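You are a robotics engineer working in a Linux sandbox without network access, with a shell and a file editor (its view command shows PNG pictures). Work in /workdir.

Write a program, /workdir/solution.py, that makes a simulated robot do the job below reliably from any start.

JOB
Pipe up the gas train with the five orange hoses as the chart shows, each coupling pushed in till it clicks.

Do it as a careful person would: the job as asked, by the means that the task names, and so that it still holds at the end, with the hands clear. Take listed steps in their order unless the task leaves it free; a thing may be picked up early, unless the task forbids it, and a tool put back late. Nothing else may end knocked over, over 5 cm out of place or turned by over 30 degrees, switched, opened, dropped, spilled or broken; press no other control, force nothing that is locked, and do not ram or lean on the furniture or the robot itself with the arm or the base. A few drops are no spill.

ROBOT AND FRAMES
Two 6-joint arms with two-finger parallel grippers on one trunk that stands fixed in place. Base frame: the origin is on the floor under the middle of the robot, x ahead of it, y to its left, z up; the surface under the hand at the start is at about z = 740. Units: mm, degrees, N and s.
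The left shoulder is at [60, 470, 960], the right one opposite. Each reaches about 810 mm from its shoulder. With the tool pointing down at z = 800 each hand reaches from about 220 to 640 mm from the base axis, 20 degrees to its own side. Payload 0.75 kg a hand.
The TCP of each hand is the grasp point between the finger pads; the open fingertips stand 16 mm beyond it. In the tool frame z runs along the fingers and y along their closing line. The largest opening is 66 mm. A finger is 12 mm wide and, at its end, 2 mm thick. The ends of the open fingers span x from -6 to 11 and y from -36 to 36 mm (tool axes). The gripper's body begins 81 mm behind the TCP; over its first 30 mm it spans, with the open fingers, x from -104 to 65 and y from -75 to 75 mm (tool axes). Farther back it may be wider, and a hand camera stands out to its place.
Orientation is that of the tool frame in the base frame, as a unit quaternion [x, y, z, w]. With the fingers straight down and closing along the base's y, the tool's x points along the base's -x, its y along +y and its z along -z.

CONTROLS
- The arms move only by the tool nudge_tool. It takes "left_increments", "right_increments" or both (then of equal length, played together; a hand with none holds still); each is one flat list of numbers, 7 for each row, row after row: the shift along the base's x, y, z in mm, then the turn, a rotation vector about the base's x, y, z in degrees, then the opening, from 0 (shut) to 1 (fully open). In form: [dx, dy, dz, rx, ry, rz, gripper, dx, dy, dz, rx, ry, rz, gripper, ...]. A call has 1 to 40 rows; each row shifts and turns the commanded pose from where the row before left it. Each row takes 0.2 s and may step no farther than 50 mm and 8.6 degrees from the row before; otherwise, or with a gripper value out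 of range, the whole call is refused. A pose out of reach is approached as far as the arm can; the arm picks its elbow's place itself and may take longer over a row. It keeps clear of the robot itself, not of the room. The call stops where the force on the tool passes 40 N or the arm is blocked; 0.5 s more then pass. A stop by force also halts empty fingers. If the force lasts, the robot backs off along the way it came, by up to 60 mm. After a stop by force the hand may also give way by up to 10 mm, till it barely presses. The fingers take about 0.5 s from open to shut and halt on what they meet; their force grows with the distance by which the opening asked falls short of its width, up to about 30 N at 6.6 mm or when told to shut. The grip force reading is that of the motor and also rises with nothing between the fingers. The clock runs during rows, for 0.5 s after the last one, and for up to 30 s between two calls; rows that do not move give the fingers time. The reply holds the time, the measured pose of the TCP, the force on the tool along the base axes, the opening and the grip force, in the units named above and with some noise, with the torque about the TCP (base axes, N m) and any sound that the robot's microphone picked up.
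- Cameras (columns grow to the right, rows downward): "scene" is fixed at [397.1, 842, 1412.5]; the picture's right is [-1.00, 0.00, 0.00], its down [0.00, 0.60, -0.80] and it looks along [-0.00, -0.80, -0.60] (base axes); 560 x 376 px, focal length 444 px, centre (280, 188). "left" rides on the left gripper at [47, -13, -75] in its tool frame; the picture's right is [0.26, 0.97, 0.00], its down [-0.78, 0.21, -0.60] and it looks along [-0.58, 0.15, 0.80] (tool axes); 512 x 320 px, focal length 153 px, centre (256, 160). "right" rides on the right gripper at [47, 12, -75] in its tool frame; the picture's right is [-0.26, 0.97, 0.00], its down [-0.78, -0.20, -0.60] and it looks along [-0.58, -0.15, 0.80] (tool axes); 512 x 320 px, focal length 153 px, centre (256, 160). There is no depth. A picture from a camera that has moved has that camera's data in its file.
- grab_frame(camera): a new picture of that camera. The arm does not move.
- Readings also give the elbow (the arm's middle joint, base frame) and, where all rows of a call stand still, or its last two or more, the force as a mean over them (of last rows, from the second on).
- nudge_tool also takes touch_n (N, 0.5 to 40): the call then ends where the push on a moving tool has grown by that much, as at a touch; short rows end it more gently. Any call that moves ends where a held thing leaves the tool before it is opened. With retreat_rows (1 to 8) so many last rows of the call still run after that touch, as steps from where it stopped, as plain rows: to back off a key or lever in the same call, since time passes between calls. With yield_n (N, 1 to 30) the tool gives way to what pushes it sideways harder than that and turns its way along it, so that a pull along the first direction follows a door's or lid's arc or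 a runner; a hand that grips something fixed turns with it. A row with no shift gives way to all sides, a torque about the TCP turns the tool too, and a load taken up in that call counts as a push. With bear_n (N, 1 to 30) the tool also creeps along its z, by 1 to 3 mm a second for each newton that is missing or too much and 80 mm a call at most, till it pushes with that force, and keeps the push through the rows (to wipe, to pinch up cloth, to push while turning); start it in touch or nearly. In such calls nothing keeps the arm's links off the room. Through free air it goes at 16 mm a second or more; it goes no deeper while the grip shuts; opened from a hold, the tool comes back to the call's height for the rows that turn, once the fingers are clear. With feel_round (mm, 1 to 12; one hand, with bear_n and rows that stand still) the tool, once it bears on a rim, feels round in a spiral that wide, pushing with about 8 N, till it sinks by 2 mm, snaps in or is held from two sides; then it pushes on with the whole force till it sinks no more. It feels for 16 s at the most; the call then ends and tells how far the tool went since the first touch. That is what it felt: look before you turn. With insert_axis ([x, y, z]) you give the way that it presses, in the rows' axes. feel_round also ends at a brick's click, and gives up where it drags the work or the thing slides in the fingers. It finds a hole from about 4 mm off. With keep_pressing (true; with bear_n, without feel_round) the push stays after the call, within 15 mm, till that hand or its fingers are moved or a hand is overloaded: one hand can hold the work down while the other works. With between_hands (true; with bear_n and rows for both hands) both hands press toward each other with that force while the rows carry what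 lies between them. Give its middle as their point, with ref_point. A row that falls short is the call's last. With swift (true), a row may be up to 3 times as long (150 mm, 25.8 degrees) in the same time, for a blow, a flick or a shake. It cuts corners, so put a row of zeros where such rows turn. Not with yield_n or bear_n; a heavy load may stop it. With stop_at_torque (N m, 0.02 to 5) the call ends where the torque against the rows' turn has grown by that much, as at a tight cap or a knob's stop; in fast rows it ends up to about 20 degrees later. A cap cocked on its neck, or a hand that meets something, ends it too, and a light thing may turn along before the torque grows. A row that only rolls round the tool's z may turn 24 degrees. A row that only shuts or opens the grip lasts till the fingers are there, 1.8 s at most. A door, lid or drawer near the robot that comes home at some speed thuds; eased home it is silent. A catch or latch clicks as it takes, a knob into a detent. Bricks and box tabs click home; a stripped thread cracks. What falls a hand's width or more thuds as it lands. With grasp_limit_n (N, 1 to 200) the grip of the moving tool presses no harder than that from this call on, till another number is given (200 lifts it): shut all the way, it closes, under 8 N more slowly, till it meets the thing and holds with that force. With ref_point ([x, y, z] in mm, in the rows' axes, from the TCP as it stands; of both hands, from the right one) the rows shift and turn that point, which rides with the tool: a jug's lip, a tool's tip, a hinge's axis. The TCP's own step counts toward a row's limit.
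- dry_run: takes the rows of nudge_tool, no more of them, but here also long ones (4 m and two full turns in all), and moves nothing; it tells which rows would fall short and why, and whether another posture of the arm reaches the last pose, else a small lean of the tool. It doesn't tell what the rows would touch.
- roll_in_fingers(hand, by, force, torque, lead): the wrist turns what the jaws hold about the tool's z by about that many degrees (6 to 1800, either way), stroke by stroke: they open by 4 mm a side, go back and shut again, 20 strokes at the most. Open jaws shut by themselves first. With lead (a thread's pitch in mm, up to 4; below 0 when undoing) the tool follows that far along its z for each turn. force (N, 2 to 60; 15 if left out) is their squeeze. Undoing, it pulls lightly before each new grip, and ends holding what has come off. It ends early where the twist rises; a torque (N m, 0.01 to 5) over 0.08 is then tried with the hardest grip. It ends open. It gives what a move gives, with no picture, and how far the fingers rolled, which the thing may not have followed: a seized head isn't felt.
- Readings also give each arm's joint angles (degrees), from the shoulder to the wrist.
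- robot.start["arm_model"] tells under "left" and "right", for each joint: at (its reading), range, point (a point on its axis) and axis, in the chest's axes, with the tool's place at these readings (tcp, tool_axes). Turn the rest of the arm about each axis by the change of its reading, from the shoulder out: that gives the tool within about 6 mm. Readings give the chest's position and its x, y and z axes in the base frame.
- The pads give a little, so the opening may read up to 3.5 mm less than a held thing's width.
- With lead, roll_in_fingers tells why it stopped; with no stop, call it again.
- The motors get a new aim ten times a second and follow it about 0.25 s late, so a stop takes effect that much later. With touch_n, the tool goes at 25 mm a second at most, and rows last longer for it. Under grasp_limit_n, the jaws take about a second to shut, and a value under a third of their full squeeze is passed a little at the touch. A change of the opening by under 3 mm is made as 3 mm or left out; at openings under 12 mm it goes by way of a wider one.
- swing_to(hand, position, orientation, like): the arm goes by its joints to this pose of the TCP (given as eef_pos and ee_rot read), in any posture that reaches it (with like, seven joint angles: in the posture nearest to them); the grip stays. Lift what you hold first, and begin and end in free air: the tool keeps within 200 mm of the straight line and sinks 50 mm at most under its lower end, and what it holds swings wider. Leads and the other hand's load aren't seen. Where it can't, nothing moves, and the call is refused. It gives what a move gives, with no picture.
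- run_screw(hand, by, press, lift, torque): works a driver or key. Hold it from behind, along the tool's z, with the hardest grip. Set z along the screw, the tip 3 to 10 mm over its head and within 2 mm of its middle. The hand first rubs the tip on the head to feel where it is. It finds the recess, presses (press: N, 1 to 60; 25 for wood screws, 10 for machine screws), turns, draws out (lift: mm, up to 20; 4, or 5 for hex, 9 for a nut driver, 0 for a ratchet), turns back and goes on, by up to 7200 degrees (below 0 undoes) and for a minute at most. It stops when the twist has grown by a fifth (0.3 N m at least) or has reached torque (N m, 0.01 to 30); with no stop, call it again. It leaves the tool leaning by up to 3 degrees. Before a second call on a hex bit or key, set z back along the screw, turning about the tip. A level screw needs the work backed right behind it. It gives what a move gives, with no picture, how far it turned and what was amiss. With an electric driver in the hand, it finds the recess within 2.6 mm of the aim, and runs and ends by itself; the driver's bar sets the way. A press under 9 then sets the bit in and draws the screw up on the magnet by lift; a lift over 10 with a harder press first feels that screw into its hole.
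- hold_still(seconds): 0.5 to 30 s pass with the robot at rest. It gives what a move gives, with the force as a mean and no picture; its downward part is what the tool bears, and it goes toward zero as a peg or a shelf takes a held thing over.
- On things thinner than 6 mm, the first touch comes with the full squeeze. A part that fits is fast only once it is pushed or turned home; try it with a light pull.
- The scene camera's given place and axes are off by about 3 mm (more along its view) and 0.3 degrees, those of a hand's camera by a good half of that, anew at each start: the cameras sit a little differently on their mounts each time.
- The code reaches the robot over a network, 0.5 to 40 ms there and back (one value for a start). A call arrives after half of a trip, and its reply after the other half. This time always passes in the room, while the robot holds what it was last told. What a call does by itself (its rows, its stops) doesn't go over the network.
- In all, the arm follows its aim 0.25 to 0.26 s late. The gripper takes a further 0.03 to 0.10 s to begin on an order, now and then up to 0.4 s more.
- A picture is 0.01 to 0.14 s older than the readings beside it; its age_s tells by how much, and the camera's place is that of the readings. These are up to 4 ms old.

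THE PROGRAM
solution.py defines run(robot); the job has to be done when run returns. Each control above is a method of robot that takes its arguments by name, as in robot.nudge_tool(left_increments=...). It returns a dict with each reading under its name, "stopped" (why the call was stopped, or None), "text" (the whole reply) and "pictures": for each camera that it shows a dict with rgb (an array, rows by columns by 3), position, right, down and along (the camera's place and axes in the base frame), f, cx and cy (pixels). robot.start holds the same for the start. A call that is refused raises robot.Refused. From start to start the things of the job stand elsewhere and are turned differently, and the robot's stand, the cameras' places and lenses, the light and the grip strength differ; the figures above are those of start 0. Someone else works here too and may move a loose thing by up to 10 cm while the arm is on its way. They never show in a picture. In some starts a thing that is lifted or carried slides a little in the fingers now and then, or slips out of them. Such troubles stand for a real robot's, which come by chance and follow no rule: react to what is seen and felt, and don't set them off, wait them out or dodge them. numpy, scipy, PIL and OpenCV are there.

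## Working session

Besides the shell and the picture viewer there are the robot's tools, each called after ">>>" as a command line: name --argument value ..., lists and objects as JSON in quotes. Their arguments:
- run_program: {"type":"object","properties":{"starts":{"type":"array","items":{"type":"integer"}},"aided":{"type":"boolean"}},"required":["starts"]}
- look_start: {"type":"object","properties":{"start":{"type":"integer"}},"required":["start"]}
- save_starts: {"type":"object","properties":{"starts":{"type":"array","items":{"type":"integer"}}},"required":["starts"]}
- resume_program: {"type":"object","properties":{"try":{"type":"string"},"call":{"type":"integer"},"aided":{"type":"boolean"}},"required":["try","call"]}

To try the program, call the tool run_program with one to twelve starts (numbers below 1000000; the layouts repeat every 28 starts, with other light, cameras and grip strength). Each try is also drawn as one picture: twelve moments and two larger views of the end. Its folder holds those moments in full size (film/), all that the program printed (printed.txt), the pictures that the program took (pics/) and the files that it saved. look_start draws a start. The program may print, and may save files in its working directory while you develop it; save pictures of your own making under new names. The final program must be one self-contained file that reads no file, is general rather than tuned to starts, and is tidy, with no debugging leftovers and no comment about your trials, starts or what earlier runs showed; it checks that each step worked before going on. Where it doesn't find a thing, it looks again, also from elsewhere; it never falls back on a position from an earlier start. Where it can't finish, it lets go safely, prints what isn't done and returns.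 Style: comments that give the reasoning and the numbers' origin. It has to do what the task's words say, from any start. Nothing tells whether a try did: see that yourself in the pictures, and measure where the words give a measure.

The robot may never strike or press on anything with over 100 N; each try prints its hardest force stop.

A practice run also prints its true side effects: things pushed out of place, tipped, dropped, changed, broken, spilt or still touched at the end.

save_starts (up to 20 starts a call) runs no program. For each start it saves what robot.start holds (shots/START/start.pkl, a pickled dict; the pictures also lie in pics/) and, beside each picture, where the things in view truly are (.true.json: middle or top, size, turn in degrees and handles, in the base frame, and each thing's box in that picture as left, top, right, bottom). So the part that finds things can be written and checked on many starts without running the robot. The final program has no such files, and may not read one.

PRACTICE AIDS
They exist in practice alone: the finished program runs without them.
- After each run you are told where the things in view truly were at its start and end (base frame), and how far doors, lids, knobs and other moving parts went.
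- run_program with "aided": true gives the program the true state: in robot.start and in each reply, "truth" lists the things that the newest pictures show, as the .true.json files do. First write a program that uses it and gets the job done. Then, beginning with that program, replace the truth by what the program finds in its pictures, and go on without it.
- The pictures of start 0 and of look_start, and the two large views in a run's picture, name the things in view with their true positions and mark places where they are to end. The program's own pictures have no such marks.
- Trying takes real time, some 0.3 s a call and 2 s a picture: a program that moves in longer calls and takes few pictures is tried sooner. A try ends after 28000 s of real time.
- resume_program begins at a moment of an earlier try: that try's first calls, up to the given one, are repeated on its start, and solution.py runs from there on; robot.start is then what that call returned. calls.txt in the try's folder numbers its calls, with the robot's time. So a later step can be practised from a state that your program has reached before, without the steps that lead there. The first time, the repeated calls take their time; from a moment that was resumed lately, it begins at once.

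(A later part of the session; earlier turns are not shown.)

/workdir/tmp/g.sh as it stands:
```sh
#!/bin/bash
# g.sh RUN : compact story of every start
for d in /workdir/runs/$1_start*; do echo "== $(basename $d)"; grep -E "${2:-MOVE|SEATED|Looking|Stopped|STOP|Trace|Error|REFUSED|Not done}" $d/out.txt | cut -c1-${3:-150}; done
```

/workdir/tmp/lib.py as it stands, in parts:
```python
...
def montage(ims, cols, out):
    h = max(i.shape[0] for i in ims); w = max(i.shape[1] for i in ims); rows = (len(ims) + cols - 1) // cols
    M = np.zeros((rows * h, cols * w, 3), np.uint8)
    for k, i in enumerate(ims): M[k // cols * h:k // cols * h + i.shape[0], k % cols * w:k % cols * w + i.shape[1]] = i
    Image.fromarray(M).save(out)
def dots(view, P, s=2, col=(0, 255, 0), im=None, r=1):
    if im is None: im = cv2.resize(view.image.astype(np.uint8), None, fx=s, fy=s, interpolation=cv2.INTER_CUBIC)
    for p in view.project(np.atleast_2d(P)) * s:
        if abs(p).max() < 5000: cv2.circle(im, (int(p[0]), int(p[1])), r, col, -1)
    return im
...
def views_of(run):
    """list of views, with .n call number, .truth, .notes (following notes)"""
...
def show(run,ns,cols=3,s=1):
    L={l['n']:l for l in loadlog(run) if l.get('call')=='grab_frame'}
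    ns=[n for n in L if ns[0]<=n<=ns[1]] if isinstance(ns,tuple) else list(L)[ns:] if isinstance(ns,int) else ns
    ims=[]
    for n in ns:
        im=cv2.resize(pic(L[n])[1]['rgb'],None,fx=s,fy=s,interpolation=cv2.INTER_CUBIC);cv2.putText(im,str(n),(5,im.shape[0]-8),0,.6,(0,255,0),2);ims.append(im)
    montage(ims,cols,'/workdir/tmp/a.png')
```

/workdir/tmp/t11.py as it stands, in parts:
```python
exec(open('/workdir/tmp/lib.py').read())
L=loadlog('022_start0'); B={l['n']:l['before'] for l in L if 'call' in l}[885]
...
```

>>> run_program --starts '[0,2,3,6,7,8,9,10,11,12,13,14]' --aided true

```text
start 0: the program ran to its end; ended at 869 s after 629 calls; force stops 0; side effects: none; picture: runs/023_start0/film.png
truly, at the start (base frame, mm): gas hose middle [286.0, 160.0, 744.0]; hose coupling middle [273.0, 341.0, 747.0], turned 3.0 degrees; hose coupling middle [295.0, -21.0, 747.0], turned -177.0 degrees; gas hose middle [381.0, 18.0, 744.0]; hose coupling middle [412.0, 197.0, 747.0], turned -10.0 degrees; hose coupling middle [343.0, -160.0, 747.0], turned 168.0 degrees; gas hose middle [490.0, 121.0, 744.0]; hose coupling middle [487.0, 301.0, 747.0], turned 5.0 degrees; hose coupling middle [464.0, -58.0, 747.0], turned 169.0 degrees; gas hose middle [433.0, -101.0, 744.0]; hose coupling middle [444.0, 81.0, 747.0], turned -5.0 degrees; hose coupling middle [427.0, -282.0, 747.0], turned 180.0 degrees; gas hose middle [465.0, 189.0, 745.0]; hose coupling middle [440.0, 369.0, 747.0], turned 6.0 degrees; hose coupling middle [493.0, 10.0, 748.0], turned -169.0 degrees; hose chart middle [755.0, 175.0, 913.0], turned -107.0 degrees
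truly, at the end (base frame, mm): gas hose middle [559.0, 115.0, 964.0]; hose coupling middle [555.0, 210.0, 877.0], turned 52.0 degrees; hose coupling middle [555.0, 25.0, 877.0], turned 49.0 degrees; gas hose middle [556.0, -115.0, 965.0]; hose coupling middle [555.0, -20.0, 877.0], turned 22.0 degrees; hose coupling middle [555.0, -206.0, 877.0], turned 54.0 degrees; gas hose middle [548.0, 242.0, 960.0]; hose coupling middle [555.0, 347.0, 877.0], turned 20.0 degrees; hose coupling middle [554.0, 140.0, 877.0], turned 61.0 degrees; gas hose middle [545.0, -173.0, 969.0]; hose coupling middle [555.0, -249.0, 877.0], turned 150.0 degrees; hose coupling middle [556.0, -113.0, 877.0], turned 133.0 degrees; gas hose middle [553.0, 172.0, 969.0]; hose coupling middle [556.0, 96.0, 877.0], turned 49.0 degrees; hose coupling middle [555.0, 254.0, 877.0], turned 67.0 degrees; yellow tray middle [400.0, -505.0, 757.0], turned -90.0 degrees
real 1023 s, 629 calls

start 2: the program ran to its end; ended at 836 s after 597 calls; force stops 0; side effects: none; picture: runs/023_start2/film.png
truly, at the start (base frame, mm): gas hose middle [289.0, 203.0, 744.0]; hose coupling middle [276.0, 384.0, 747.0], turned 3.0 degrees; hose coupling middle [298.0, 22.0, 747.0], turned -177.0 degrees; gas hose middle [318.0, 6.0, 744.0]; hose coupling middle [313.0, 188.0, 747.0], turned 1.0 degrees; hose coupling middle [320.0, -175.0, 747.0], turned -179.0 degrees; gas hose middle [371.0, 207.0, 744.0]; hose coupling middle [394.0, 387.0, 747.0], turned -8.0 degrees; hose coupling middle [346.0, 27.0, 747.0], turned 172.0 degrees; gas hose middle [426.0, 0.0, 745.0]; hose coupling middle [472.0, 176.0, 747.0], turned -17.0 degrees; hose coupling middle [393.0, -178.0, 747.0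], turned 174.0 degrees; gas hose middle [451.0, 143.0, 744.0]; hose coupling middle [407.0, 319.0, 747.0], turned 13.0 degrees; hose coupling middle [491.0, -34.0, 747.0], turned -167.0 degrees; hose chart middle [767.0, 20.0, 913.0], turned -92.0 degrees
truly, at the end (base frame, mm): gas hose middle [553.0, 173.0, 969.0]; hose coupling middle [555.0, 255.0, 877.0], turned 22.0 degrees; hose coupling middle [554.0, 96.0, 877.0], turned 13.0 degrees; gas hose middle [546.0, -171.0, 968.0]; hose coupling middle [555.0, -249.0, 877.0], turned 92.0 degrees; hose coupling middle [556.0, -113.0, 877.0], turned 132.0 degrees; gas hose middle [542.0, 127.0, 961.0]; hose coupling middle [555.0, 25.0, 877.0], turned 99.0 degrees; hose coupling middle [555.0, 211.0, 877.0], turned 132.0 degrees; gas hose middle [551.0, -110.0, 964.0]; hose coupling middle [555.0, -19.0, 877.0], turned -136.0 degrees; hose coupling middle [555.0, -205.0, 877.0], turned 49.0 degrees; gas hose middle [542.0, 238.0, 956.0]; hose coupling middle [555.0, 140.0, 877.0], turned 58.0 degrees; hose coupling middle [554.0, 348.0, 877.0], turned 81.0 degrees; yellow tray middle [400.0, -505.0, 757.0], turned -90.0 degrees
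real 995 s, 597 calls

start 3: the program ran to its end; ended at 1162 s after 815 calls; force stops 0; side effects: none; picture: runs/023_start3/film.png
truly, at the start (base frame, mm): gas hose middle [239.0, 52.0, 744.0]; hose coupling middle [260.0, 233.0, 747.0], turned -7.0 degrees; hose coupling middle [214.0, -128.0, 747.0], turned 173.0 degrees; gas hose middle [272.0, -241.0, 744.0]; hose coupling middle [259.0, -59.0, 747.0], turned 4.0 degrees; hose coupling middle [282.0, -422.0, 747.0], turned -176.0 degrees; gas hose middle [401.0, -81.0, 744.0]; hose coupling middle [378.0, 99.0, 747.0], turned 7.0 degrees; hose coupling middle [421.0, -262.0, 747.0], turned -173.0 degrees; gas hose middle [375.0, -183.0, 744.0]; hose coupling middle [375.0, -1.0, 747.0], turned 0.0 degrees; hose coupling middle [372.0, -364.0, 747.0], turned 180.0 degrees; gas hose middle [324.0, -30.0, 744.0]; hose coupling middle [337.0, 151.0, 747.0], turned -4.0 degrees; hose coupling middle [309.0, -211.0, 747.0], turned 176.0 degrees; hose chart middle [712.0, -187.0, 913.0], turned -75.0 degrees
truly, at the end (base frame, mm): gas hose middle [505.0, 21.0, 968.0]; hose coupling middle [505.0, 105.0, 877.0], turned 66.0 degrees; hose coupling middle [504.0, -55.0, 877.0], turned 5.0 degrees; gas hose middle [491.0, -321.0, 967.0]; hose coupling middle [504.0, -399.0, 877.0], turned 87.0 degrees; hose coupling middle [505.0, -263.0, 877.0], turned 133.0 degrees; gas hose middle [502.0, 95.0, 960.0]; hose coupling middle [504.0, 197.0, 877.0], turned -172.0 degrees; hose coupling middle [505.0, -10.0, 877.0], turned 103.0 degrees; gas hose middle [493.0, -257.0, 963.0]; hose coupling middle [504.0, -355.0, 877.0], turned 142.0 degrees; hose coupling middle [505.0, -170.0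, 877.0], turned 168.0 degrees; gas hose middle [509.0, -34.0, 965.0]; hose coupling middle [505.0, 60.0, 877.0], turned 51.0 degrees; hose coupling middle [505.0, -125.0, 877.0], turned 107.0 degrees; sealing ring middle [285.0, 470.0, 746.0], turned -90.0 degrees
real 1545 s, 815 calls

start 6: the program ran to its end; ended at 860 s after 615 calls; force stops 0; side effects: none; picture: runs/023_start6/film.png
truly, at the start (base frame, mm): gas hose middle [294.0, 294.0, 744.0]; hose coupling middle [351.0, 466.0, 747.0], turned -19.0 degrees; gas hose middle [338.0, 31.0, 744.0]; hose coupling middle [372.0, 209.0, 747.0], turned -15.0 degrees; hose coupling middle [320.0, -149.0, 747.0], turned 177.0 degrees; gas hose middle [320.0, 127.0, 744.0]; hose coupling middle [343.0, 308.0, 747.0], turned -10.0 degrees; hose coupling middle [304.0, -54.0, 747.0], turned 176.0 degrees; gas hose middle [368.0, -63.0, 744.0]; hose coupling middle [361.0, 119.0, 747.0], turned -2.0 degrees; hose coupling middle [396.0, -242.0, 747.0], turned -166.0 degrees; gas hose middle [426.0, 77.0, 744.0]; hose coupling middle [385.0, 254.0, 747.0], turned 16.0 degrees; hose coupling middle [450.0, -103.0, 747.0], turned -174.0 degrees; hose chart middle [665.0, 141.0, 913.0], turned -94.0 degrees
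truly, at the end (base frame, mm): gas hose middle [509.0, 242.0, 960.0]; hose coupling middle [505.0, 347.0, 877.0], turned 53.0 degrees; hose coupling middle [505.0, 140.0, 877.0], turned 32.0 degrees; gas hose middle [503.0, 120.0, 964.0]; hose coupling middle [505.0, 211.0, 877.0], turned 120.0 degrees; hose coupling middle [505.0, 25.0, 877.0], turned 131.0 degrees; gas hose middle [505.0, 172.0, 968.0]; hose coupling middle [505.0, 255.0, 877.0], turned 56.0 degrees; hose coupling middle [505.0, 96.0, 877.0], turned 10.0 degrees; gas hose middle [496.0, -173.0, 969.0]; hose coupling middle [504.0, -249.0, 877.0], turned 101.0 degrees; hose coupling middle [506.0, -113.0, 877.0], turned 134.0 degrees; gas hose middle [501.0, -115.0, 964.0]; hose coupling middle [505.0, -19.0, 878.0], turned 71.0 degrees; hose coupling middle [504.0, -206.0, 877.0], turned -10.0 degrees; yellow tray middle [350.0, -505.0, 757.0], turned -90.0 degrees
real 994 s, 615 calls

start 7: the program ran to its end; ended at 753 s after 547 calls; force stops 0; side effects: none; picture: runs/023_start7/film.png
truly, at the start (base frame, mm): gas hose middle [314.0, 169.0, 744.0]; hose coupling middle [347.0, 347.0, 747.0], turned -11.0 degrees; hose coupling middle [277.0, -9.0, 747.0], turned 169.0 degrees; gas hose middle [366.0, -140.0, 744.0]; hose coupling middle [348.0, 41.0, 747.0], turned 5.0 degrees; hose coupling middle [380.0, -321.0, 747.0], turned -175.0 degrees; gas hose middle [379.0, 48.0, 746.0]; hose coupling middle [406.0, 228.0, 747.0], turned -8.0 degrees; hose coupling middle [344.0, -130.0, 748.0], turned 168.0 degrees; gas hose middle [457.0, -178.0, 744.0]; hose coupling middle [469.0, 3.0, 747.0], turned -2.0 degrees; hose coupling middle [432.0, -358.0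, 747.0], turned 171.0 degrees; gas hose middle [487.0, 13.0, 744.0]; hose coupling middle [476.0, 194.0, 747.0], turned 4.0 degrees; hose coupling middle [497.0, -168.0, 747.0], turned -175.0 degrees
truly, at the end (base frame, mm): gas hose middle [556.0, 72.0, 969.0]; hose coupling middle [555.0, 155.0, 877.0], turned 52.0 degrees; hose coupling middle [555.0, -4.0, 877.0], turned 44.0 degrees; gas hose middle [555.0, -285.0, 971.0]; hose coupling middle [555.0, -212.0, 877.0], turned 51.0 degrees; hose coupling middle [555.0, -350.0, 877.0], turned 41.0 degrees; gas hose middle [558.0, 16.0, 965.0]; hose coupling middle [555.0, 111.0, 877.0], turned 51.0 degrees; hose coupling middle [555.0, -75.0, 877.0], turned 62.0 degrees; gas hose middle [544.0, -207.0, 963.0]; hose coupling middle [555.0, -305.0, 877.0], turned 114.0 degrees; hose coupling middle [555.0, -120.0, 877.0], turned 135.0 degrees; gas hose middle [553.0, 142.0, 960.0]; hose coupling middle [555.0, 247.0, 877.0], turned 20.0 degrees; hose coupling middle [555.0, 40.0, 877.0], turned 62.0 degrees; sealing ring middle [335.0, 520.0, 746.0], turned -90.0 degrees
real 944 s, 547 calls

start 8: the program ran to its end; ended at 772 s after 563 calls; force stops 0; side effects: none; picture: runs/023_start8/film.png
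truly, at the start (base frame, mm): gas hose middle [320.0, -60.0, 744.0]; hose coupling middle [334.0, 121.0, 747.0], turned -4.0 degrees; hose coupling middle [302.0, -241.0, 747.0], turned 174.0 degrees; gas hose middle [385.0, -101.0, 748.0]; hose coupling middle [481.0, 52.0, 755.0], turned -36.0 degrees; hose coupling middle [311.0, -265.0, 747.0], turned 164.0 degrees; gas hose middle [490.0, -9.0, 755.0]; hose coupling middle [363.0, 120.0, 747.0], turned 43.0 degrees; gas hose middle [359.0, -203.0, 748.0]; hose coupling middle [273.0, -44.0, 748.0], turned 30.0 degrees; hose coupling middle [434.0, -368.0, 747.0], turned -156.0 degrees; gas hose middle [462.0, 79.0, 744.0]; hose coupling middle [483.0, 260.0, 747.0], turned -7.0 degrees; hose coupling middle [439.0, -101.0, 747.0], turned 173.0 degrees; yellow tray middle [400.0, -655.0, 757.0], turned -90.0 degrees
truly, at the end (base frame, mm): gas hose middle [560.0, -36.0, 964.0]; hose coupling middle [555.0, 60.0, 877.0], turned 51.0 degrees; hose coupling middle [555.0, -126.0, 877.0], turned 62.0 degrees; gas hose middle [542.0, -256.0, 961.0]; hose coupling middle [554.0, -356.0, 877.0], turned 103.0 degrees; hose coupling middle [555.0, -170.0, 877.0], turned 131.0 degrees; gas hose middle [559.0, 22.0, 968.0]; hose coupling middle [555.0, 105.0, 877.0], turned 50.0 degrees; hose coupling middle [555.0, -55.0, 877.0], turned 78.0 degrees; gas hose middle [558.0, -335.0, 971.0]; hose coupling middle [555.0, -262.0, 877.0], turned 51.0 degrees; hose coupling middle [555.0, -400.0, 877.0], turned 86.0 degrees; gas hose middle [556.0, 96.0, 960.0]; hose coupling middle [555.0, 198.0, 877.0], turned 112.0 degrees; hose coupling middle [555.0, -10.0, 877.0], turned 110.0 degrees; sealing ring middle [335.0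, 470.0, 746.0], turned -90.0 degrees
real 917 s, 563 calls

start 9: the program ran to its end; ended at 811 s after 573 calls; force stops 0; side effects: none; picture: runs/023_start9/film.png
truly, at the start (base frame, mm): gas hose middle [315.0, 209.0, 744.0]; hose coupling middle [340.0, 388.0, 747.0], turned -9.0 degrees; hose coupling middle [286.0, 29.0, 747.0], turned 171.0 degrees; gas hose middle [338.0, -114.0, 744.0]; hose coupling middle [343.0, 68.0, 747.0], turned -2.0 degrees; hose coupling middle [330.0, -295.0, 747.0], turned 178.0 degrees; gas hose middle [374.0, 124.0, 744.0]; hose coupling middle [356.0, 304.0, 747.0], turned 5.0 degrees; hose coupling middle [389.0, -57.0, 747.0], turned -175.0 degrees; gas hose middle [451.0, -137.0, 744.0]; hose coupling middle [494.0, 40.0, 747.0], turned -14.0 degrees; hose coupling middle [405.0, -312.0, 747.0], turned 166.0 degrees; gas hose middle [440.0, 147.0, 744.0]; hose coupling middle [413.0, 327.0, 747.0], turned 8.0 degrees; hose coupling middle [463.0, -33.0, 747.0], turned -172.0 degrees
truly, at the end (base frame, mm): gas hose middle [550.0, 133.0, 968.0]; hose coupling middle [555.0, 46.0, 877.0], turned 110.0 degrees; hose coupling middle [555.0, 205.0, 877.0], turned 134.0 degrees; gas hose middle [554.0, -235.0, 971.0]; hose coupling middle [555.0, -162.0, 877.0], turned 60.0 degrees; hose coupling middle [555.0, -299.0, 877.0], turned 21.0 degrees; gas hose middle [545.0, 77.0, 962.0]; hose coupling middle [555.0, -25.0, 877.0], turned 105.0 degrees; hose coupling middle [555.0, 161.0, 877.0], turned 133.0 degrees; gas hose middle [540.0, -154.0, 959.0]; hose coupling middle [555.0, -255.0, 877.0], turned 77.0 degrees; hose coupling middle [555.0, -69.0, 877.0], turned 132.0 degrees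; gas hose middle [544.0, 195.0, 959.0]; hose coupling middle [554.0, 298.0, 877.0], turned 169.0 degrees; hose coupling middle [555.0, 90.0, 877.0], turned 105.0 degrees; sealing ring middle [335.0, 570.0, 746.0], turned -90.0 degrees
real 1004 s, 573 calls

start 10: the program ran to its end; ended at 358 s after 250 calls; force stops 0; side effects: none; picture: runs/023_start10/film.png
truly, at the start (base frame, mm): gas hose middle [251.0, 101.0, 744.0]; hose coupling middle [278.0, 281.0, 747.0], turned -9.0 degrees; hose coupling middle [221.0, -78.0, 747.0], turned 171.0 degrees; gas hose middle [374.0, 5.0, 745.0]; hose coupling middle [356.0, 186.0, 747.0], turned 4.0 degrees; hose coupling middle [397.0, -175.0, 751.0], turned -171.0 degrees; gas hose middle [411.0, 30.0, 751.0]; hose coupling middle [438.0, 209.0, 748.0], turned -14.0 degrees; hose coupling middle [372.0, -146.0, 748.0], turned 176.0 degrees; gas hose middle [387.0, -135.0, 747.0]; hose coupling middle [429.0, 41.0, 748.0], turned -16.0 degrees; hose coupling middle [339.0, -310.0, 747.0], turned 163.0 degrees; gas hose middle [408.0, 73.0, 746.0]; hose coupling middle [391.0, 252.0, 748.0], turned 9.0 degrees; hose coupling middle [407.0, -108.0, 748.0], turned -179.0 degrees; hose chart middle [678.0, -73.0, 913.0], turned -99.0 degrees
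truly, at the end (base frame, mm): gas hose middle [251.0, 101.0, 744.0]; hose coupling middle [276.0, 281.0, 747.0], turned -8.0 degrees; hose coupling middle [221.0, -78.0, 747.0], turned 171.0 degrees; gas hose middle [395.0, 163.0, 753.0]; hose coupling middle [294.0, 313.0, 747.0], turned 32.0 degrees; hose coupling middle [500.0, 16.0, 762.0], turned -143.0 degrees; gas hose middle [436.0, 144.0, 757.0]; hose coupling middle [444.0, 324.0, 748.0], turned -62.0 degrees; hose coupling middle [445.0, -35.0, 750.0], turned -83.0 degrees; gas hose middle [477.0, 43.0, 847.0]; hose coupling middle [442.0, 149.0, 747.0], turned -1.0 degrees; gas hose middle [425.0, 185.0, 750.0]; hose coupling middle [400.0, 364.0, 747.0], turned 9.0 degrees; hose coupling middle [438.0, 5.0, 748.0], turned -177.0 degrees; sealing ring middle [285.0, 570.0, 746.0], turned -90.0 degrees; yellow tray middle [350.0, -555.0, 757.0], turned -90.0 degrees
real 317 s, 250 calls

start 11: the program ran to its end; ended at 946 s after 678 calls; force stops 1, the hardest at 40 N; side effects: none; picture: runs/023_start11/film.png
truly, at the start (base frame, mm): gas hose middle [251.0, 208.0, 744.0]; hose coupling middle [253.0, 389.0, 747.0], turned -1.0 degrees; hose coupling middle [245.0, 26.0, 747.0], turned 179.0 degrees; gas hose middle [294.0, -1.0, 744.0]; hose coupling middle [283.0, 180.0, 747.0], turned 3.0 degrees; hose coupling middle [301.0, -183.0, 747.0], turned -177.0 degrees; gas hose middle [442.0, 105.0, 744.0]; hose coupling middle [441.0, 287.0, 747.0], turned 0.0 degrees; hose coupling middle [439.0, -77.0, 747.0], turned 180.0 degrees; gas hose middle [377.0, 34.0, 747.0]; hose coupling middle [319.0, 205.0, 748.0], turned 22.0 degrees; hose coupling middle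 [416.0, -143.0, 747.0], turned -170.0 degrees; gas hose middle [363.0, 131.0, 744.0]; hose coupling middle [403.0, 308.0, 747.0], turned -11.0 degrees; hose coupling middle [318.0, -45.0, 747.0], turned 168.0 degrees
truly, at the end (base frame, mm): gas hose middle [502.0, 173.0, 968.0]; hose coupling middle [505.0, 255.0, 877.0], turned 79.0 degrees; hose coupling middle [504.0, 96.0, 877.0], turned 29.0 degrees; gas hose middle [508.0, -115.0, 965.0]; hose coupling middle [505.0, -19.0, 877.0], turned 48.0 degrees; hose coupling middle [505.0, -205.0, 878.0], turned 59.0 degrees; gas hose middle [494.0, 113.0, 962.0]; hose coupling middle [505.0, 25.0, 877.0], turned 39.0 degrees; hose coupling middle [505.0, 211.0, 877.0], turned 85.0 degrees; gas hose middle [505.0, -184.0, 971.0]; hose coupling middle [505.0, -112.0, 877.0], turned 20.0 degrees; hose coupling middle [505.0, -250.0, 877.0], turned 90.0 degrees; gas hose middle [509.0, 246.0, 960.0]; hose coupling middle [505.0, 348.0, 877.0], turned 125.0 degrees; hose coupling middle [505.0, 140.0, 877.0], turned 127.0 degrees; yellow tray middle [350.0, -505.0, 757.0], turned -90.0 degrees
real 1121 s, 678 calls

start 12: the program ran to its end; ended at 762 s after 555 calls; force stops 0; side effects: none; picture: runs/023_start12/film.png
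truly, at the start (base frame, mm): gas hose middle [337.0, 163.0, 744.0]; hose coupling middle [401.0, 332.0, 747.0], turned -21.0 degrees; hose coupling middle [270.0, -6.0, 747.0], turned 159.0 degrees; gas hose middle [314.0, -215.0, 744.0]; hose coupling middle [323.0, -34.0, 749.0], turned -1.0 degrees; hose coupling middle [293.0, -395.0, 747.0], turned 173.0 degrees; gas hose middle [339.0, 30.0, 744.0]; hose coupling middle [399.0, 201.0, 747.0], turned -18.0 degrees; hose coupling middle [276.0, -140.0, 747.0], turned 161.0 degrees; gas hose middle [336.0, -119.0, 752.0]; hose coupling middle [289.0, 55.0, 755.0], turned 20.0 degrees; hose coupling middle [353.0, -298.0, 747.0], turned -179.0 degrees; gas hose middle [456.0, 84.0, 744.0]; hose coupling middle [435.0, 264.0, 747.0], turned 6.0 degrees; hose coupling middle [473.0, -97.0, 747.0], turned -174.0 degrees; hose chart middle [742.0, 45.0, 913.0], turned -93.0 degrees
truly, at the end (base frame, mm): gas hose middle [559.0, 141.0, 960.0]; hose coupling middle [555.0, 247.0, 877.0], turned 52.0 degrees; hose coupling middle [555.0, 40.0, 877.0], turned 8.0 degrees; gas hose middle [537.0, -270.0, 965.0]; hose coupling middle [554.0, -349.0, 877.0], turned 97.0 degrees; hose coupling middle [555.0, -213.0, 877.0], turned 130.0 degrees; gas hose middle [557.0, 76.0, 969.0]; hose coupling middle [555.0, 155.0, 877.0], turned 98.0 degrees; hose coupling middle [555.0, -5.0, 877.0], turned 128.0 degrees; gas hose middle [549.0, -208.0, 964.0]; hose coupling middle [555.0, -305.0, 877.0], turned 113.0 degrees; hose coupling middle [555.0, -120.0, 877.0], turned 132.0 degrees; gas hose middle [554.0, 15.0, 964.0]; hose coupling middle [555.0, 110.0, 877.0], turned 80.0 degrees; hose coupling middle [555.0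, -76.0, 877.0], turned 54.0 degrees; sealing ring middle [335.0, 520.0, 746.0], turned -90.0 degrees
real 912 s, 555 calls

start 13: the program ran to its end; ended at 913 s after 638 calls; force stops 0; side effects: gas hose3 a on the floor; gas hose3 b on the floor; picture: runs/023_start13/film.png
truly, at the start (base frame, mm): gas hose middle [316.0, 229.0, 744.0]; hose coupling middle [346.0, 408.0, 747.0], turned -10.0 degrees; hose coupling middle [283.0, 50.0, 747.0], turned 170.0 degrees; gas hose middle [395.0, -6.0, 747.0]; hose coupling middle [332.0, 164.0, 747.0], turned 14.0 degrees; hose coupling middle [481.0, -165.0, 747.0], turned -144.0 degrees; gas hose middle [397.0, 175.0, 745.0]; hose coupling middle [417.0, 355.0, 747.0], turned -4.0 degrees; hose coupling middle [360.0, -2.0, 748.0], turned 167.0 degrees; gas hose middle [426.0, -45.0, 753.0]; hose coupling middle [477.0, 129.0, 749.0], turned -33.0 degrees; hose coupling middle [385.0, -221.0, 747.0], turned 172.0 degrees; gas hose middle [478.0, 246.0, 744.0]; hose coupling middle [501.0, 426.0, 747.0], turned -8.0 degrees; hose coupling middle [452.0, 67.0, 747.0], turned 172.0 degrees; reactor lid middle [505.0, 605.0, 760.0], turned -90.0 degrees
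truly, at the end (base frame, mm): gas hose middle [539.0, 125.0, 961.0]; hose coupling middle [555.0, 25.0, 877.0], turned -157.0 degrees; gas hose middle [558.0, -111.0, 964.0]; hose coupling middle [555.0, -20.0, 877.0], turned 97.0 degrees; hose coupling middle [555.0, -206.0, 877.0], turned 94.0 degrees; gas hose middle [545.0, 186.0, 965.0]; hose coupling middle [555.0, 254.0, 877.0], turned 136.0 degrees; gas hose middle [465.0, 295.0, 898.0]; hose coupling middle [554.0, 348.0, 877.0], turned 101.0 degrees; hose coupling middle [399.0, 248.0, 764.0], turned -30.0 degrees; yellow tray middle [400.0, -505.0, 757.0], turned -90.0 degrees; sealing ring middle [335.0, 620.0, 746.0], turned -90.0 degrees; reactor lid middle [505.0, 605.0, 760.0], turned -90.0 degrees
real 1006 s, 638 calls

start 14: the program ran to its end; ended at 944 s after 667 calls; force stops 0; side effects: none; picture: runs/023_start14/film.png
truly, at the start (base frame, mm): gas hose middle [292.0, 72.0, 744.0]; hose coupling middle [338.0, 248.0, 747.0], turned -15.0 degrees; hose coupling middle [243.0, -103.0, 747.0], turned 165.0 degrees; gas hose middle [272.0, -136.0, 748.0]; hose coupling middle [235.0, 41.0, 748.0], turned 14.0 degrees; hose coupling middle [295.0, -316.0, 747.0], turned -175.0 degrees; gas hose middle [355.0, -38.0, 744.0]; hose coupling middle [373.0, 143.0, 747.0], turned -6.0 degrees; hose coupling middle [334.0, -218.0, 747.0], turned 174.0 degrees; gas hose middle [371.0, -180.0, 745.0]; hose coupling middle [423.0, -7.0, 753.0], turned -22.0 degrees; hose coupling middle [343.0, -359.0, 747.0], turned 177.0 degrees; gas hose middle [430.0, -31.0, 744.0]; hose coupling middle [425.0, 151.0, 747.0], turned -2.0 degrees; hose coupling middle [448.0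, -211.0, 747.0], turned -172.0 degrees; hose chart middle [711.0, -157.0, 913.0], turned -83.0 degrees
truly, at the end (base frame, mm): gas hose middle [506.0, 22.0, 968.0]; hose coupling middle [505.0, 105.0, 877.0], turned 51.0 degrees; hose coupling middle [505.0, -55.0, 877.0], turned 70.0 degrees; gas hose middle [494.0, -323.0, 969.0]; hose coupling middle [505.0, -399.0, 877.0], turned 144.0 degrees; hose coupling middle [506.0, -263.0, 877.0], turned 134.0 degrees; gas hose middle [510.0, 94.0, 960.0]; hose coupling middle [505.0, 197.0, 877.0], turned 78.0 degrees; hose coupling middle [505.0, -10.0, 877.0], turned 129.0 degrees; gas hose middle [492.0, -256.0, 962.0]; hose coupling middle [505.0, -355.0, 877.0], turned 103.0 degrees; hose coupling middle [505.0, -170.0, 877.0], turned 128.0 degrees; gas hose middle [503.0, -35.0, 964.0]; hose coupling middle [505.0, 61.0, 877.0], turned 43.0 degrees; hose coupling middle [505.0, -126.0, 877.0], turned 57.0 degrees; sealing ring middle [285.0, 470.0, 746.0], turned -90.0 degrees
real 1207 s, 667 calls
```

```bash
cd /workdir && cp -r src bak_023 && tmp/g.sh 023 'Looking|Letting|Stopped|STOP|Trace|Error|REFUSED|Not done|MOVE None|SEATED.*False|SEATED.* [1-9]$|INSPECT.*None' 130; echo; grep -E "MOVE|SEATED|traced|close " runs/023_start10/out.txt | cut -c1-170
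```

```text
== 023_start0
[199] Looking again: the hose's loose end was not found
== 023_start10
[98] Looking again: the hose's loose end was not found
[126] Looking again: the hose's loose end was not found
[158] Looking again: the hose's loose end was not found
[186] Looking again: the hose's loose end was not found
[214] Looking again: the hose's loose end was not found
[247] Looking again: the hose's loose end was not found
[250] Not done: NITROGEN OUT
[250] Not done: WASHER IN
[250] Not done: WASHER OUT
[250] Not done: TRAP IN
[250] Not done: TRAP OUT
[250] Not done: DRYER OUT
[250] Not done: BUBBLER IN
[250] Not done: FLASK IN
[250] Not done: FLASK OUT
== 023_start11
[368] STOP lost left [-11.5   6.2 -21.7] [ -55.5   55.3   67.2   -7.3   20.5 -131.9] [ -55.    55.2   66.7   -7.6   19.7 -131.9]
[369] Looking again: the hand was stopped while reaching
[508] STOP left stopped in row 1 (left hand): the force on the tool passed its limit at 40 N (the readings are from after the stop
[586] SEATED DRYER IN True -0.4 1
== 023_start12
== 023_start13
[321] Looking again: the nut is not between the fingers
[341] STOP left stopped in row 4 (left hand): the held thing left the tool; the commanded pose is now the measured one ['stopped i
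[341] Looking again: the nut is not between the fingers
[390] Looking again: the stem could not be lined up
[488] Looking again: the hose's loose end was not found
[516] Looking again: the hose's loose end was not found
[547] Looking again: the hose's loose end was not found
[575] Looking again: the hose's loose end was not found
[605] Looking again: the hose's loose end was not found
[635] Looking again: the hose's loose end was not found
[638] Not done: TRAP IN
[638] Not done: BUBBLER IN
[638] Not done: FLASK OUT
== 023_start14
== 023_start2
[271] Looking again: the nut is not between the fingers
[502] Looking again: the nut is not between the fingers
== 023_start3
[138] Looking again: the coupling has come out of its socket
[476] SEATED BUBBLER IN True -0.4 1
== 023_start6
[98] Looking again: the coupling is not where it was
== 023_start7
== 023_start8
== 023_start9

[28] MOVE DRYER IN right cost 2.7 [ 339.9 -312.2  746.1] [-0.3 -1.  -0.1] 138 [ 35.6  27.8 117.2 -11.8  47.2 -28.1]
[65] SEATED DRYER IN True -0.4 0
[76] traced q 0.98 4 [416.8 168.8 749.2] [-0.1  1.  -0.1] dist 219 az 115
[83]    close 2 []
[91] traced q 0.84 9 [436.7 162.2 768.7] [0.1 0.8 0.5] dist 205 az 111
[98]    close 2 []
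[109] traced q 0.99 4 [407.8 172.4 756.9] [-0.1  1.   0.2] dist 226 az 116
[113]    close 2 []
[119] traced q 0.84 9 [435.5 172.7 767.9] [0.  0.8 0.5] dist 216 az 110
[126]    close 2 []
[137] traced q 0.98 4 [407.4 172.6 754.3] [-0.   1.   0.1] dist 226 az 116
[143]    close 2 []
[151] traced q 0.86 9 [413.9 170.4 751.9] [-0.1  1.   0. ] dist 222 az 115
[158]    close 2 []
[169] traced q 0.98 4 [411.2 158.5 760.7] [-0.4  0.9  0.3] dist 212 az 117
[173]    close 2 []
[179] traced q 0.85 9 [436.9 171.4 768.7] [-0.   0.9  0.5] dist 214 az 109
[186]    close 2 []
[197] traced q 0.98 4 [409.5 176.1 753.3] [-0.1  1.   0.2] dist 229 az 116
[201]    close 2 []
[207] traced q 0.85 9 [432.9 173.4 766.6] [-0.1  0.8  0.5] dist 217 az 110
[214]    close 2 []
[225] traced q 0.96 4 [408.7 166.3 757.5] [-0.4  0.9  0.2] dist 220 az 117
[232]    close 2 []
[240] traced q 0.85 9 [436.3 169.5 766.5] [0.1 0.9 0.4] dist 212 az 110
[247]    close 2 []
```

View /workdir/runs/023_start10/film.png

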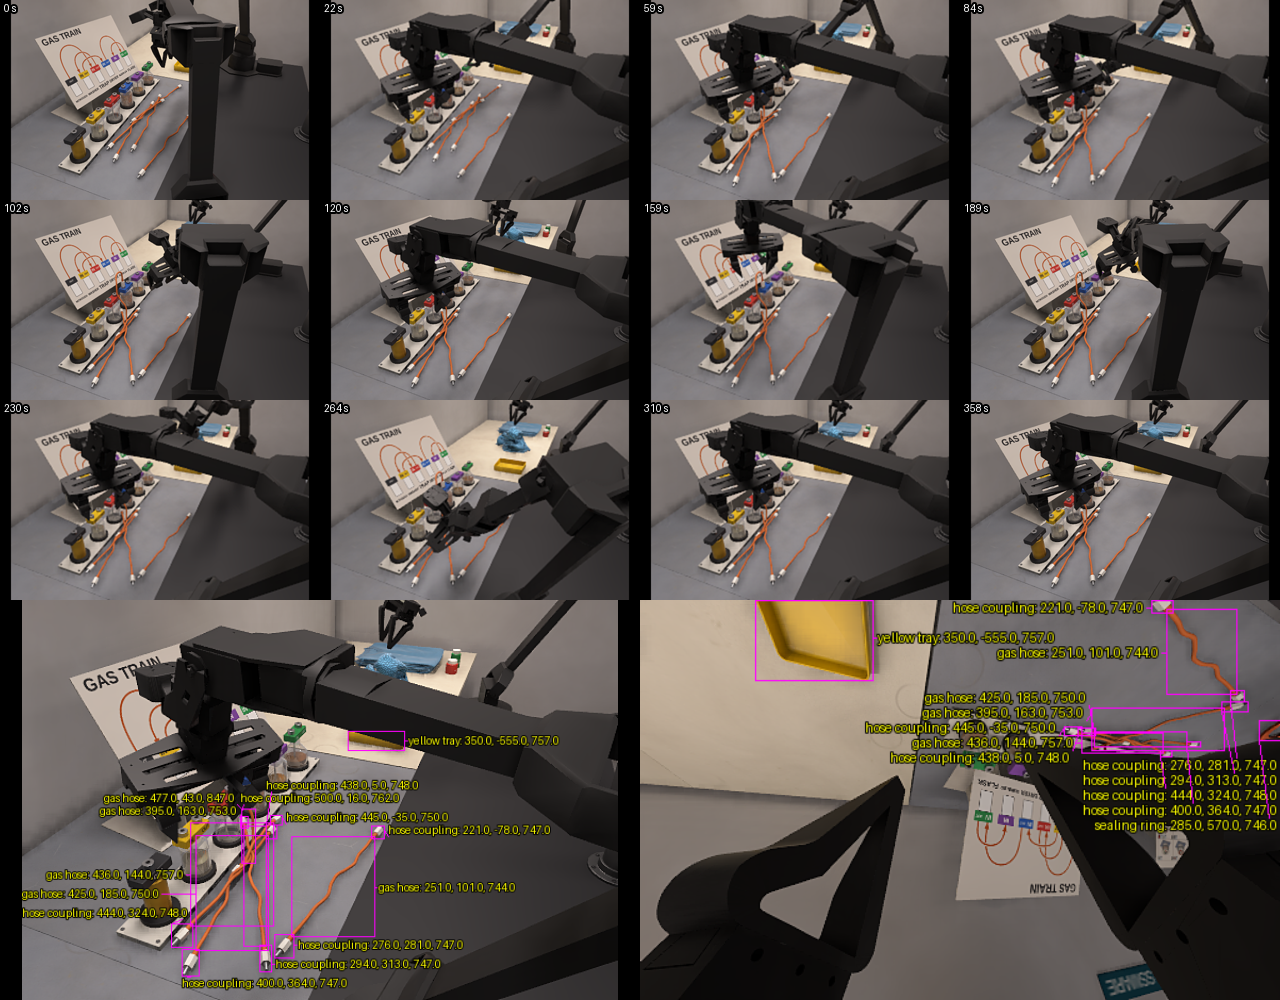

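```bash
cd /workdir && cat > tmp/v2.py <<'EOF'
exec(open('/workdir/tmp/lib.py').read())
run=sys.argv[1];a,b=int(sys.argv[2]),int(sys.argv[3])
V=[v for v in views_of(run) if a<=v.n<=b]
cur=[n for v in V for n in v.notes if n['note']=='traced']
ims=[]
for v in V:
    im=dots(v,cur[0]['curve'],1.25) if cur else v.image.astype(np.uint8);cv2.putText(im,str(v.n),(5,im.shape[0]-8),0,.6,(0,255,0),2);ims.append(im)
montage(ims,2 if len(ims)<7 else 3,'/workdir/tmp/a.png')
EOF
python tmp/v2.py 023_start10 68 83; grep -E "found|true end" runs/023_start10/out.txt | head -3 | cut -c1-700; awk -F'[][]' '$2>=300 && $2<=490' runs/023_start13/out.txt | grep -v -E "spot|push|true" | cut -c1-200
```

```text
[28] found [([395.0, 249.0, 753.0], 0.94, 0.0), ([361.0, 183.0, 749.0], 0.93, 0.0), ([444.0, 206.0, 749.0], 0.92, 0.0), ([340.0, -312.0, 746.0], 0.91, 0.0), ([284.0, 281.0, 747.0], 0.84, 0.0), ([398.0, -176.0, 753.0], 0.81, 3.2), ([374.0, -148.0, 750.0], 0.73, 3.4), ([338.0, -305.0, 761.0], 0.66, 0.3), ([433.0, 37.0, 751.0], 0.38, 5.5)]
[83]       true end [442.0, 149.0, 747.0] seen-true [-25.2  19.8   2.2] tilt true 90 seen 85
[98]       true end [442.0, 149.0, 747.0] seen-true [-5.3 13.2 21.7] tilt true 90 seen 58
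[304]    standing 0.66 orange 1.00 gap 0.0
[305] SEATED DRYER OUT True 0.0 0
[314] found [([422.0, 71.0, 754.0], 0.87, 0.0), ([450.0, 111.0, 754.0], 0.76, 3.2), ([504.0, 424.0, 747.0], 0.75, 0.0), ([588.0, 257.0, 847.0], 0.35, 6.1)]
[314] MOVE NITROGEN OUT left cost 3.4 [422.   71.1 753.5] [-0.2 -1.  -0.1] 138 [-37.9  45.   83.4 -35.5  45.8 -90. ]
[316]    refind 0.76 [1.17, 1.11] [ 3.4 -1.2 -0.2] [-0.2 -1.  -0. ] [-0.2 -1.  -0.1]
[318]    refind 0.77 [1.13, 1.07] [ 0.2 -0.5 -0.4] [-0.2 -1.  -0. ] [-0.2 -1.  -0. ]
[320]    refind 0.77 [1.02, 0.96] [-0.2 -0.2 -0.6] [-0.2 -1.  -0. ] [-0.2 -1.  -0. ]
[321]    closed 0.0 [ 4.2  0.5 15.8] slant 59.7
[321] Looking again: the nut is not between the fingers
[332] found [([418.0, 68.0, 753.0], 0.88, 2.0), ([502.0, 417.0, 750.0], 0.77, 0.0), ([445.0, 107.0, 753.0], 0.67, 3.2), ([589.0, 256.0, 847.0], 0.33, 7.4)]
[332] MOVE NITROGEN OUT left cost 5.7 [418.2  68.1 753.2] [-0.2 -1.  -0. ] 138 [-37.9  45.   84.2 -38.1  45.3 -87.6]
[335]    refind 0.76 [1.19, 1.13] [ 2.8 -1.7 -0.2] [-0.2 -1.  -0. ] [-0.2 -1.  -0. ]
[337]    refind 0.77 [1.12, 1.06] [-0.3 -0.3 -0.6] [-0.2 -1.  -0. ] [-0.2 -1.  -0. ]
[340]    refind 0.77 [1.14, 1.08] [-0.2 -0.7 -1.2] [-0.2 -1.  -0. ] [-0.2 -1.  -0. ]
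[341] STOP left stopped in row 4 (left hand): the held thing left the tool; the commanded pose is now the measured one ['stopped in row 4 (left hand): the held thing left the tool; the commanded pose 
[341]    closed 0.0 [ 3.3 -0.2 16.5] slant 60.2
[341] Looking again: the nut is not between the fingers
[352] found [([395.0, 72.0, 749.0], 0.81, 0.0), ([499.0, 419.0, 747.0], 0.8, 0.0), ([423.0, 104.0, 752.0], 0.77, 3.3), ([587.0, 87.0, 845.0], 0.32, 6.5)]
[352] MOVE NITROGEN OUT left cost 4.8 [394.6  71.8 748.6] [-0.3 -0.9 -0.1] 138 [-39.5  43.8  86.9 -36.2  45.9 -84.4]
[355]    refind 0.77 [1.26, 1.19] [ 0.6 -1.2 -1.9] [-0.3 -0.9  0. ] [-0.3 -0.9 -0.1]
[357]    refind 0.77 [1.26, 1.2] [-0.   0.  -0.3] [-0.3 -0.9 -0. ] [-0.3 -0.9  0. ]
[359]    refind 0.77 [1.27, 1.21] [-0.3  0.3 -0. ] [-0.3 -0.9 -0. ] [-0.3 -0.9 -0. ]
[360]    closed 14.3 [ 2.6 -0.5 15.8] slant 60.3
[362]    held False 0.88 [0.88, 0.43, 0.39, 0.8, 0.75, 0.2, 0.27] [ 2.9  0.9 16.3] slant 60.7 side 0.4
[362]    seat az 40 [ -34.9   28.9   99.9   74.3   60.9 -121.2] from [-38.7  34.1  87.7 -36.5  51.2 -87.7]
[365]    held False 0.70 [0.7, 0.32, 0.32, 0.57, 0.63, 0.26, 0.3] [ 2.9  0.7 16.1] slant 61.4 side 0.3
[367]    held False 0.75 [0.75, 0.46, 0.31, 0.56, 0.67, 0.31, 0.27] [ 3.   0.8 15.9] slant 60.7 side 0.6
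[367]    sight True [ 0.8 30.  49.4  2.3] miss [-1.9 -3.6 12.7] tilt [-0.3 -0.7] fk-seen [-0.4  0.   0.5]
[371]    held False 0.74 [0.74, 0.39, 0.36, 0.54, 0.67, 0.28, 0.36] [ 3.   0.8 16. ] slant 60.7 side 0.7
[371]    sight True [ 0.7 32.  47.6  1.9] miss [-0.2 -1.5  7.3] tilt [-0.1  1.1] fk-seen [-0.5  0.2  0.6]
[375]    held False 0.77 [0.77, 0.39, 0.34, 0.61, 0.7, 0.32, 0.34] [ 3.1  0.8 15.9] slant 60.4 side 0.8
[375]    sight True [ 0.7 33.  45.9  3. ] miss [-0.8 -2.4  7. ] tilt [-0.   1.2] fk-seen [-0.2  0.1  0.3]
[379]    held False 0.80 [0.79, 0.35, 0.31, 0.63, 0.67, 0.3, 0.27] [ 3.1  0.8 16. ] slant 60.7 side 0.9
[379]    sight True [ 0.8 33.  50.6  1.5] miss [ 0.9 -2.   7.4] tilt [-0.5  1. ] fk-seen [-0.4  0.1  0.4]
[383]    held False 0.76 [0.76, 0.35, 0.35, 0.65, 0.65, 0.29, 0.27] [ 3.1  0.7 16. ] slant 60.8 side 0.8
[383]    sight True [ 0.8 33.  48.9  0.7] miss [-0.4 -2.3  7.5] tilt [-0.2  0.8] fk-seen [-0.2  0.2  0.6]
[387]    held True 0.76 [0.76, 0.38, 0.35, 0.66, 0.62, 0.36, 0.3] [ 3.2  0.7 16. ] slant 60.7 side 0.7
[387]    sight True [ 0.7 33.  47.   1.3] miss [ 0.  -1.9  6.8] tilt [-0.4  1. ] fk-seen [-0.3  0.2  0.3]
[390] Looking again: the stem could not be lined up
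[404] found [([387.0, 72.0, 748.0], 0.77, 2.0), ([490.0, 420.0, 747.0], 0.73, 0.0), ([583.0, 212.0, 855.0], 0.37, 6.0), ([584.0, 257.0, 856.0], 0.35, 6.1)]
[404] MOVE NITROGEN OUT left cost 4.9 [490.5 419.5 746.8] [ 0.4  0.9 -0.1] -138 [-18.8  32.  112.8  48.8  32.9  51.3]
[407]    refind 0.76 [1.19, 1.13] [1.  0.3 0. ] [ 0.4  0.9 -0. ] [ 0.4  0.9 -0.1]
[409]    refind 0.77 [1.2, 1.14] [-0.  -0.3  0.3] [0.4 0.9 0. ] [ 0.4  0.9 -0. ]
[414]    refind 0.77 [1.19, 1.13] [-0.1 -0.1  0.6] [0.4 0.9 0. ] [0.4 0.9 0. ]
[419]    closed 14.3 [ 1.8  5.8 16.1] slant 59.9
[421]    held False 0.87 [0.87, 0.45, 0.79, 0.79, 0.72, 0.2, 0.29] [ 1.6  0.9 13.7] slant 62.1 side 0.1
[421]    seat az -40 [ -1.1  19.  119.7  69.4 -36.5 -44.4] from [-23.8  19.1 117.4  42.9  48.2  54.6]
[427]    held False 0.76 [0.76, 0.56, 0.4, 0.7, 0.76, 0.34, 0.32] [ 1.6  0.9 13.6] slant 63.1 side 0.5
[429]    held False 0.76 [0.76, 0.4, 0.38, 0.68, 0.7, 0.34, 0.22] [ 1.1  0.9 14.4] slant 63.5 side 0.7
[429]    sight True [  0.6 160.  191.2   3.8] miss [-2.4 -0.8  7.8] tilt [-1.  0.] fk-seen [-0.1 -0.6  0.3]
[433]    held True 0.76 [0.78, 0.37, 0.39, 0.69, 0.69, 0.42, 0.32] [ 1.1  1.  14.4] slant 63.4 side 0.5
[433]    sight True [  0.6 159.  187.1   3. ] miss [-0.2  1.1  4.8] tilt [ 0.4 -0.1] fk-seen [ 0.3 -0.4  0.2]
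[447]    standing 0.56 orange 1.00 gap 3.6
[451]    behind 3.559442811121585 7.3
[459]    standing 0.58 orange 1.00 gap -0.2
[460] SEATED NITROGEN OUT True -0.2 0
[469] traced q 0.96 4 [399.2 243.6 763.6] [-0.  -0.2 -1. ] dist 186 az -148
[475]    close 2 []
[482] traced q 0.93 9 [399.7 244.3 763.6] [-0.  -0.2 -1. ] dist 185 az -148
[488]    close 2 []
[488] Looking again: the hose's loose end was not found
```

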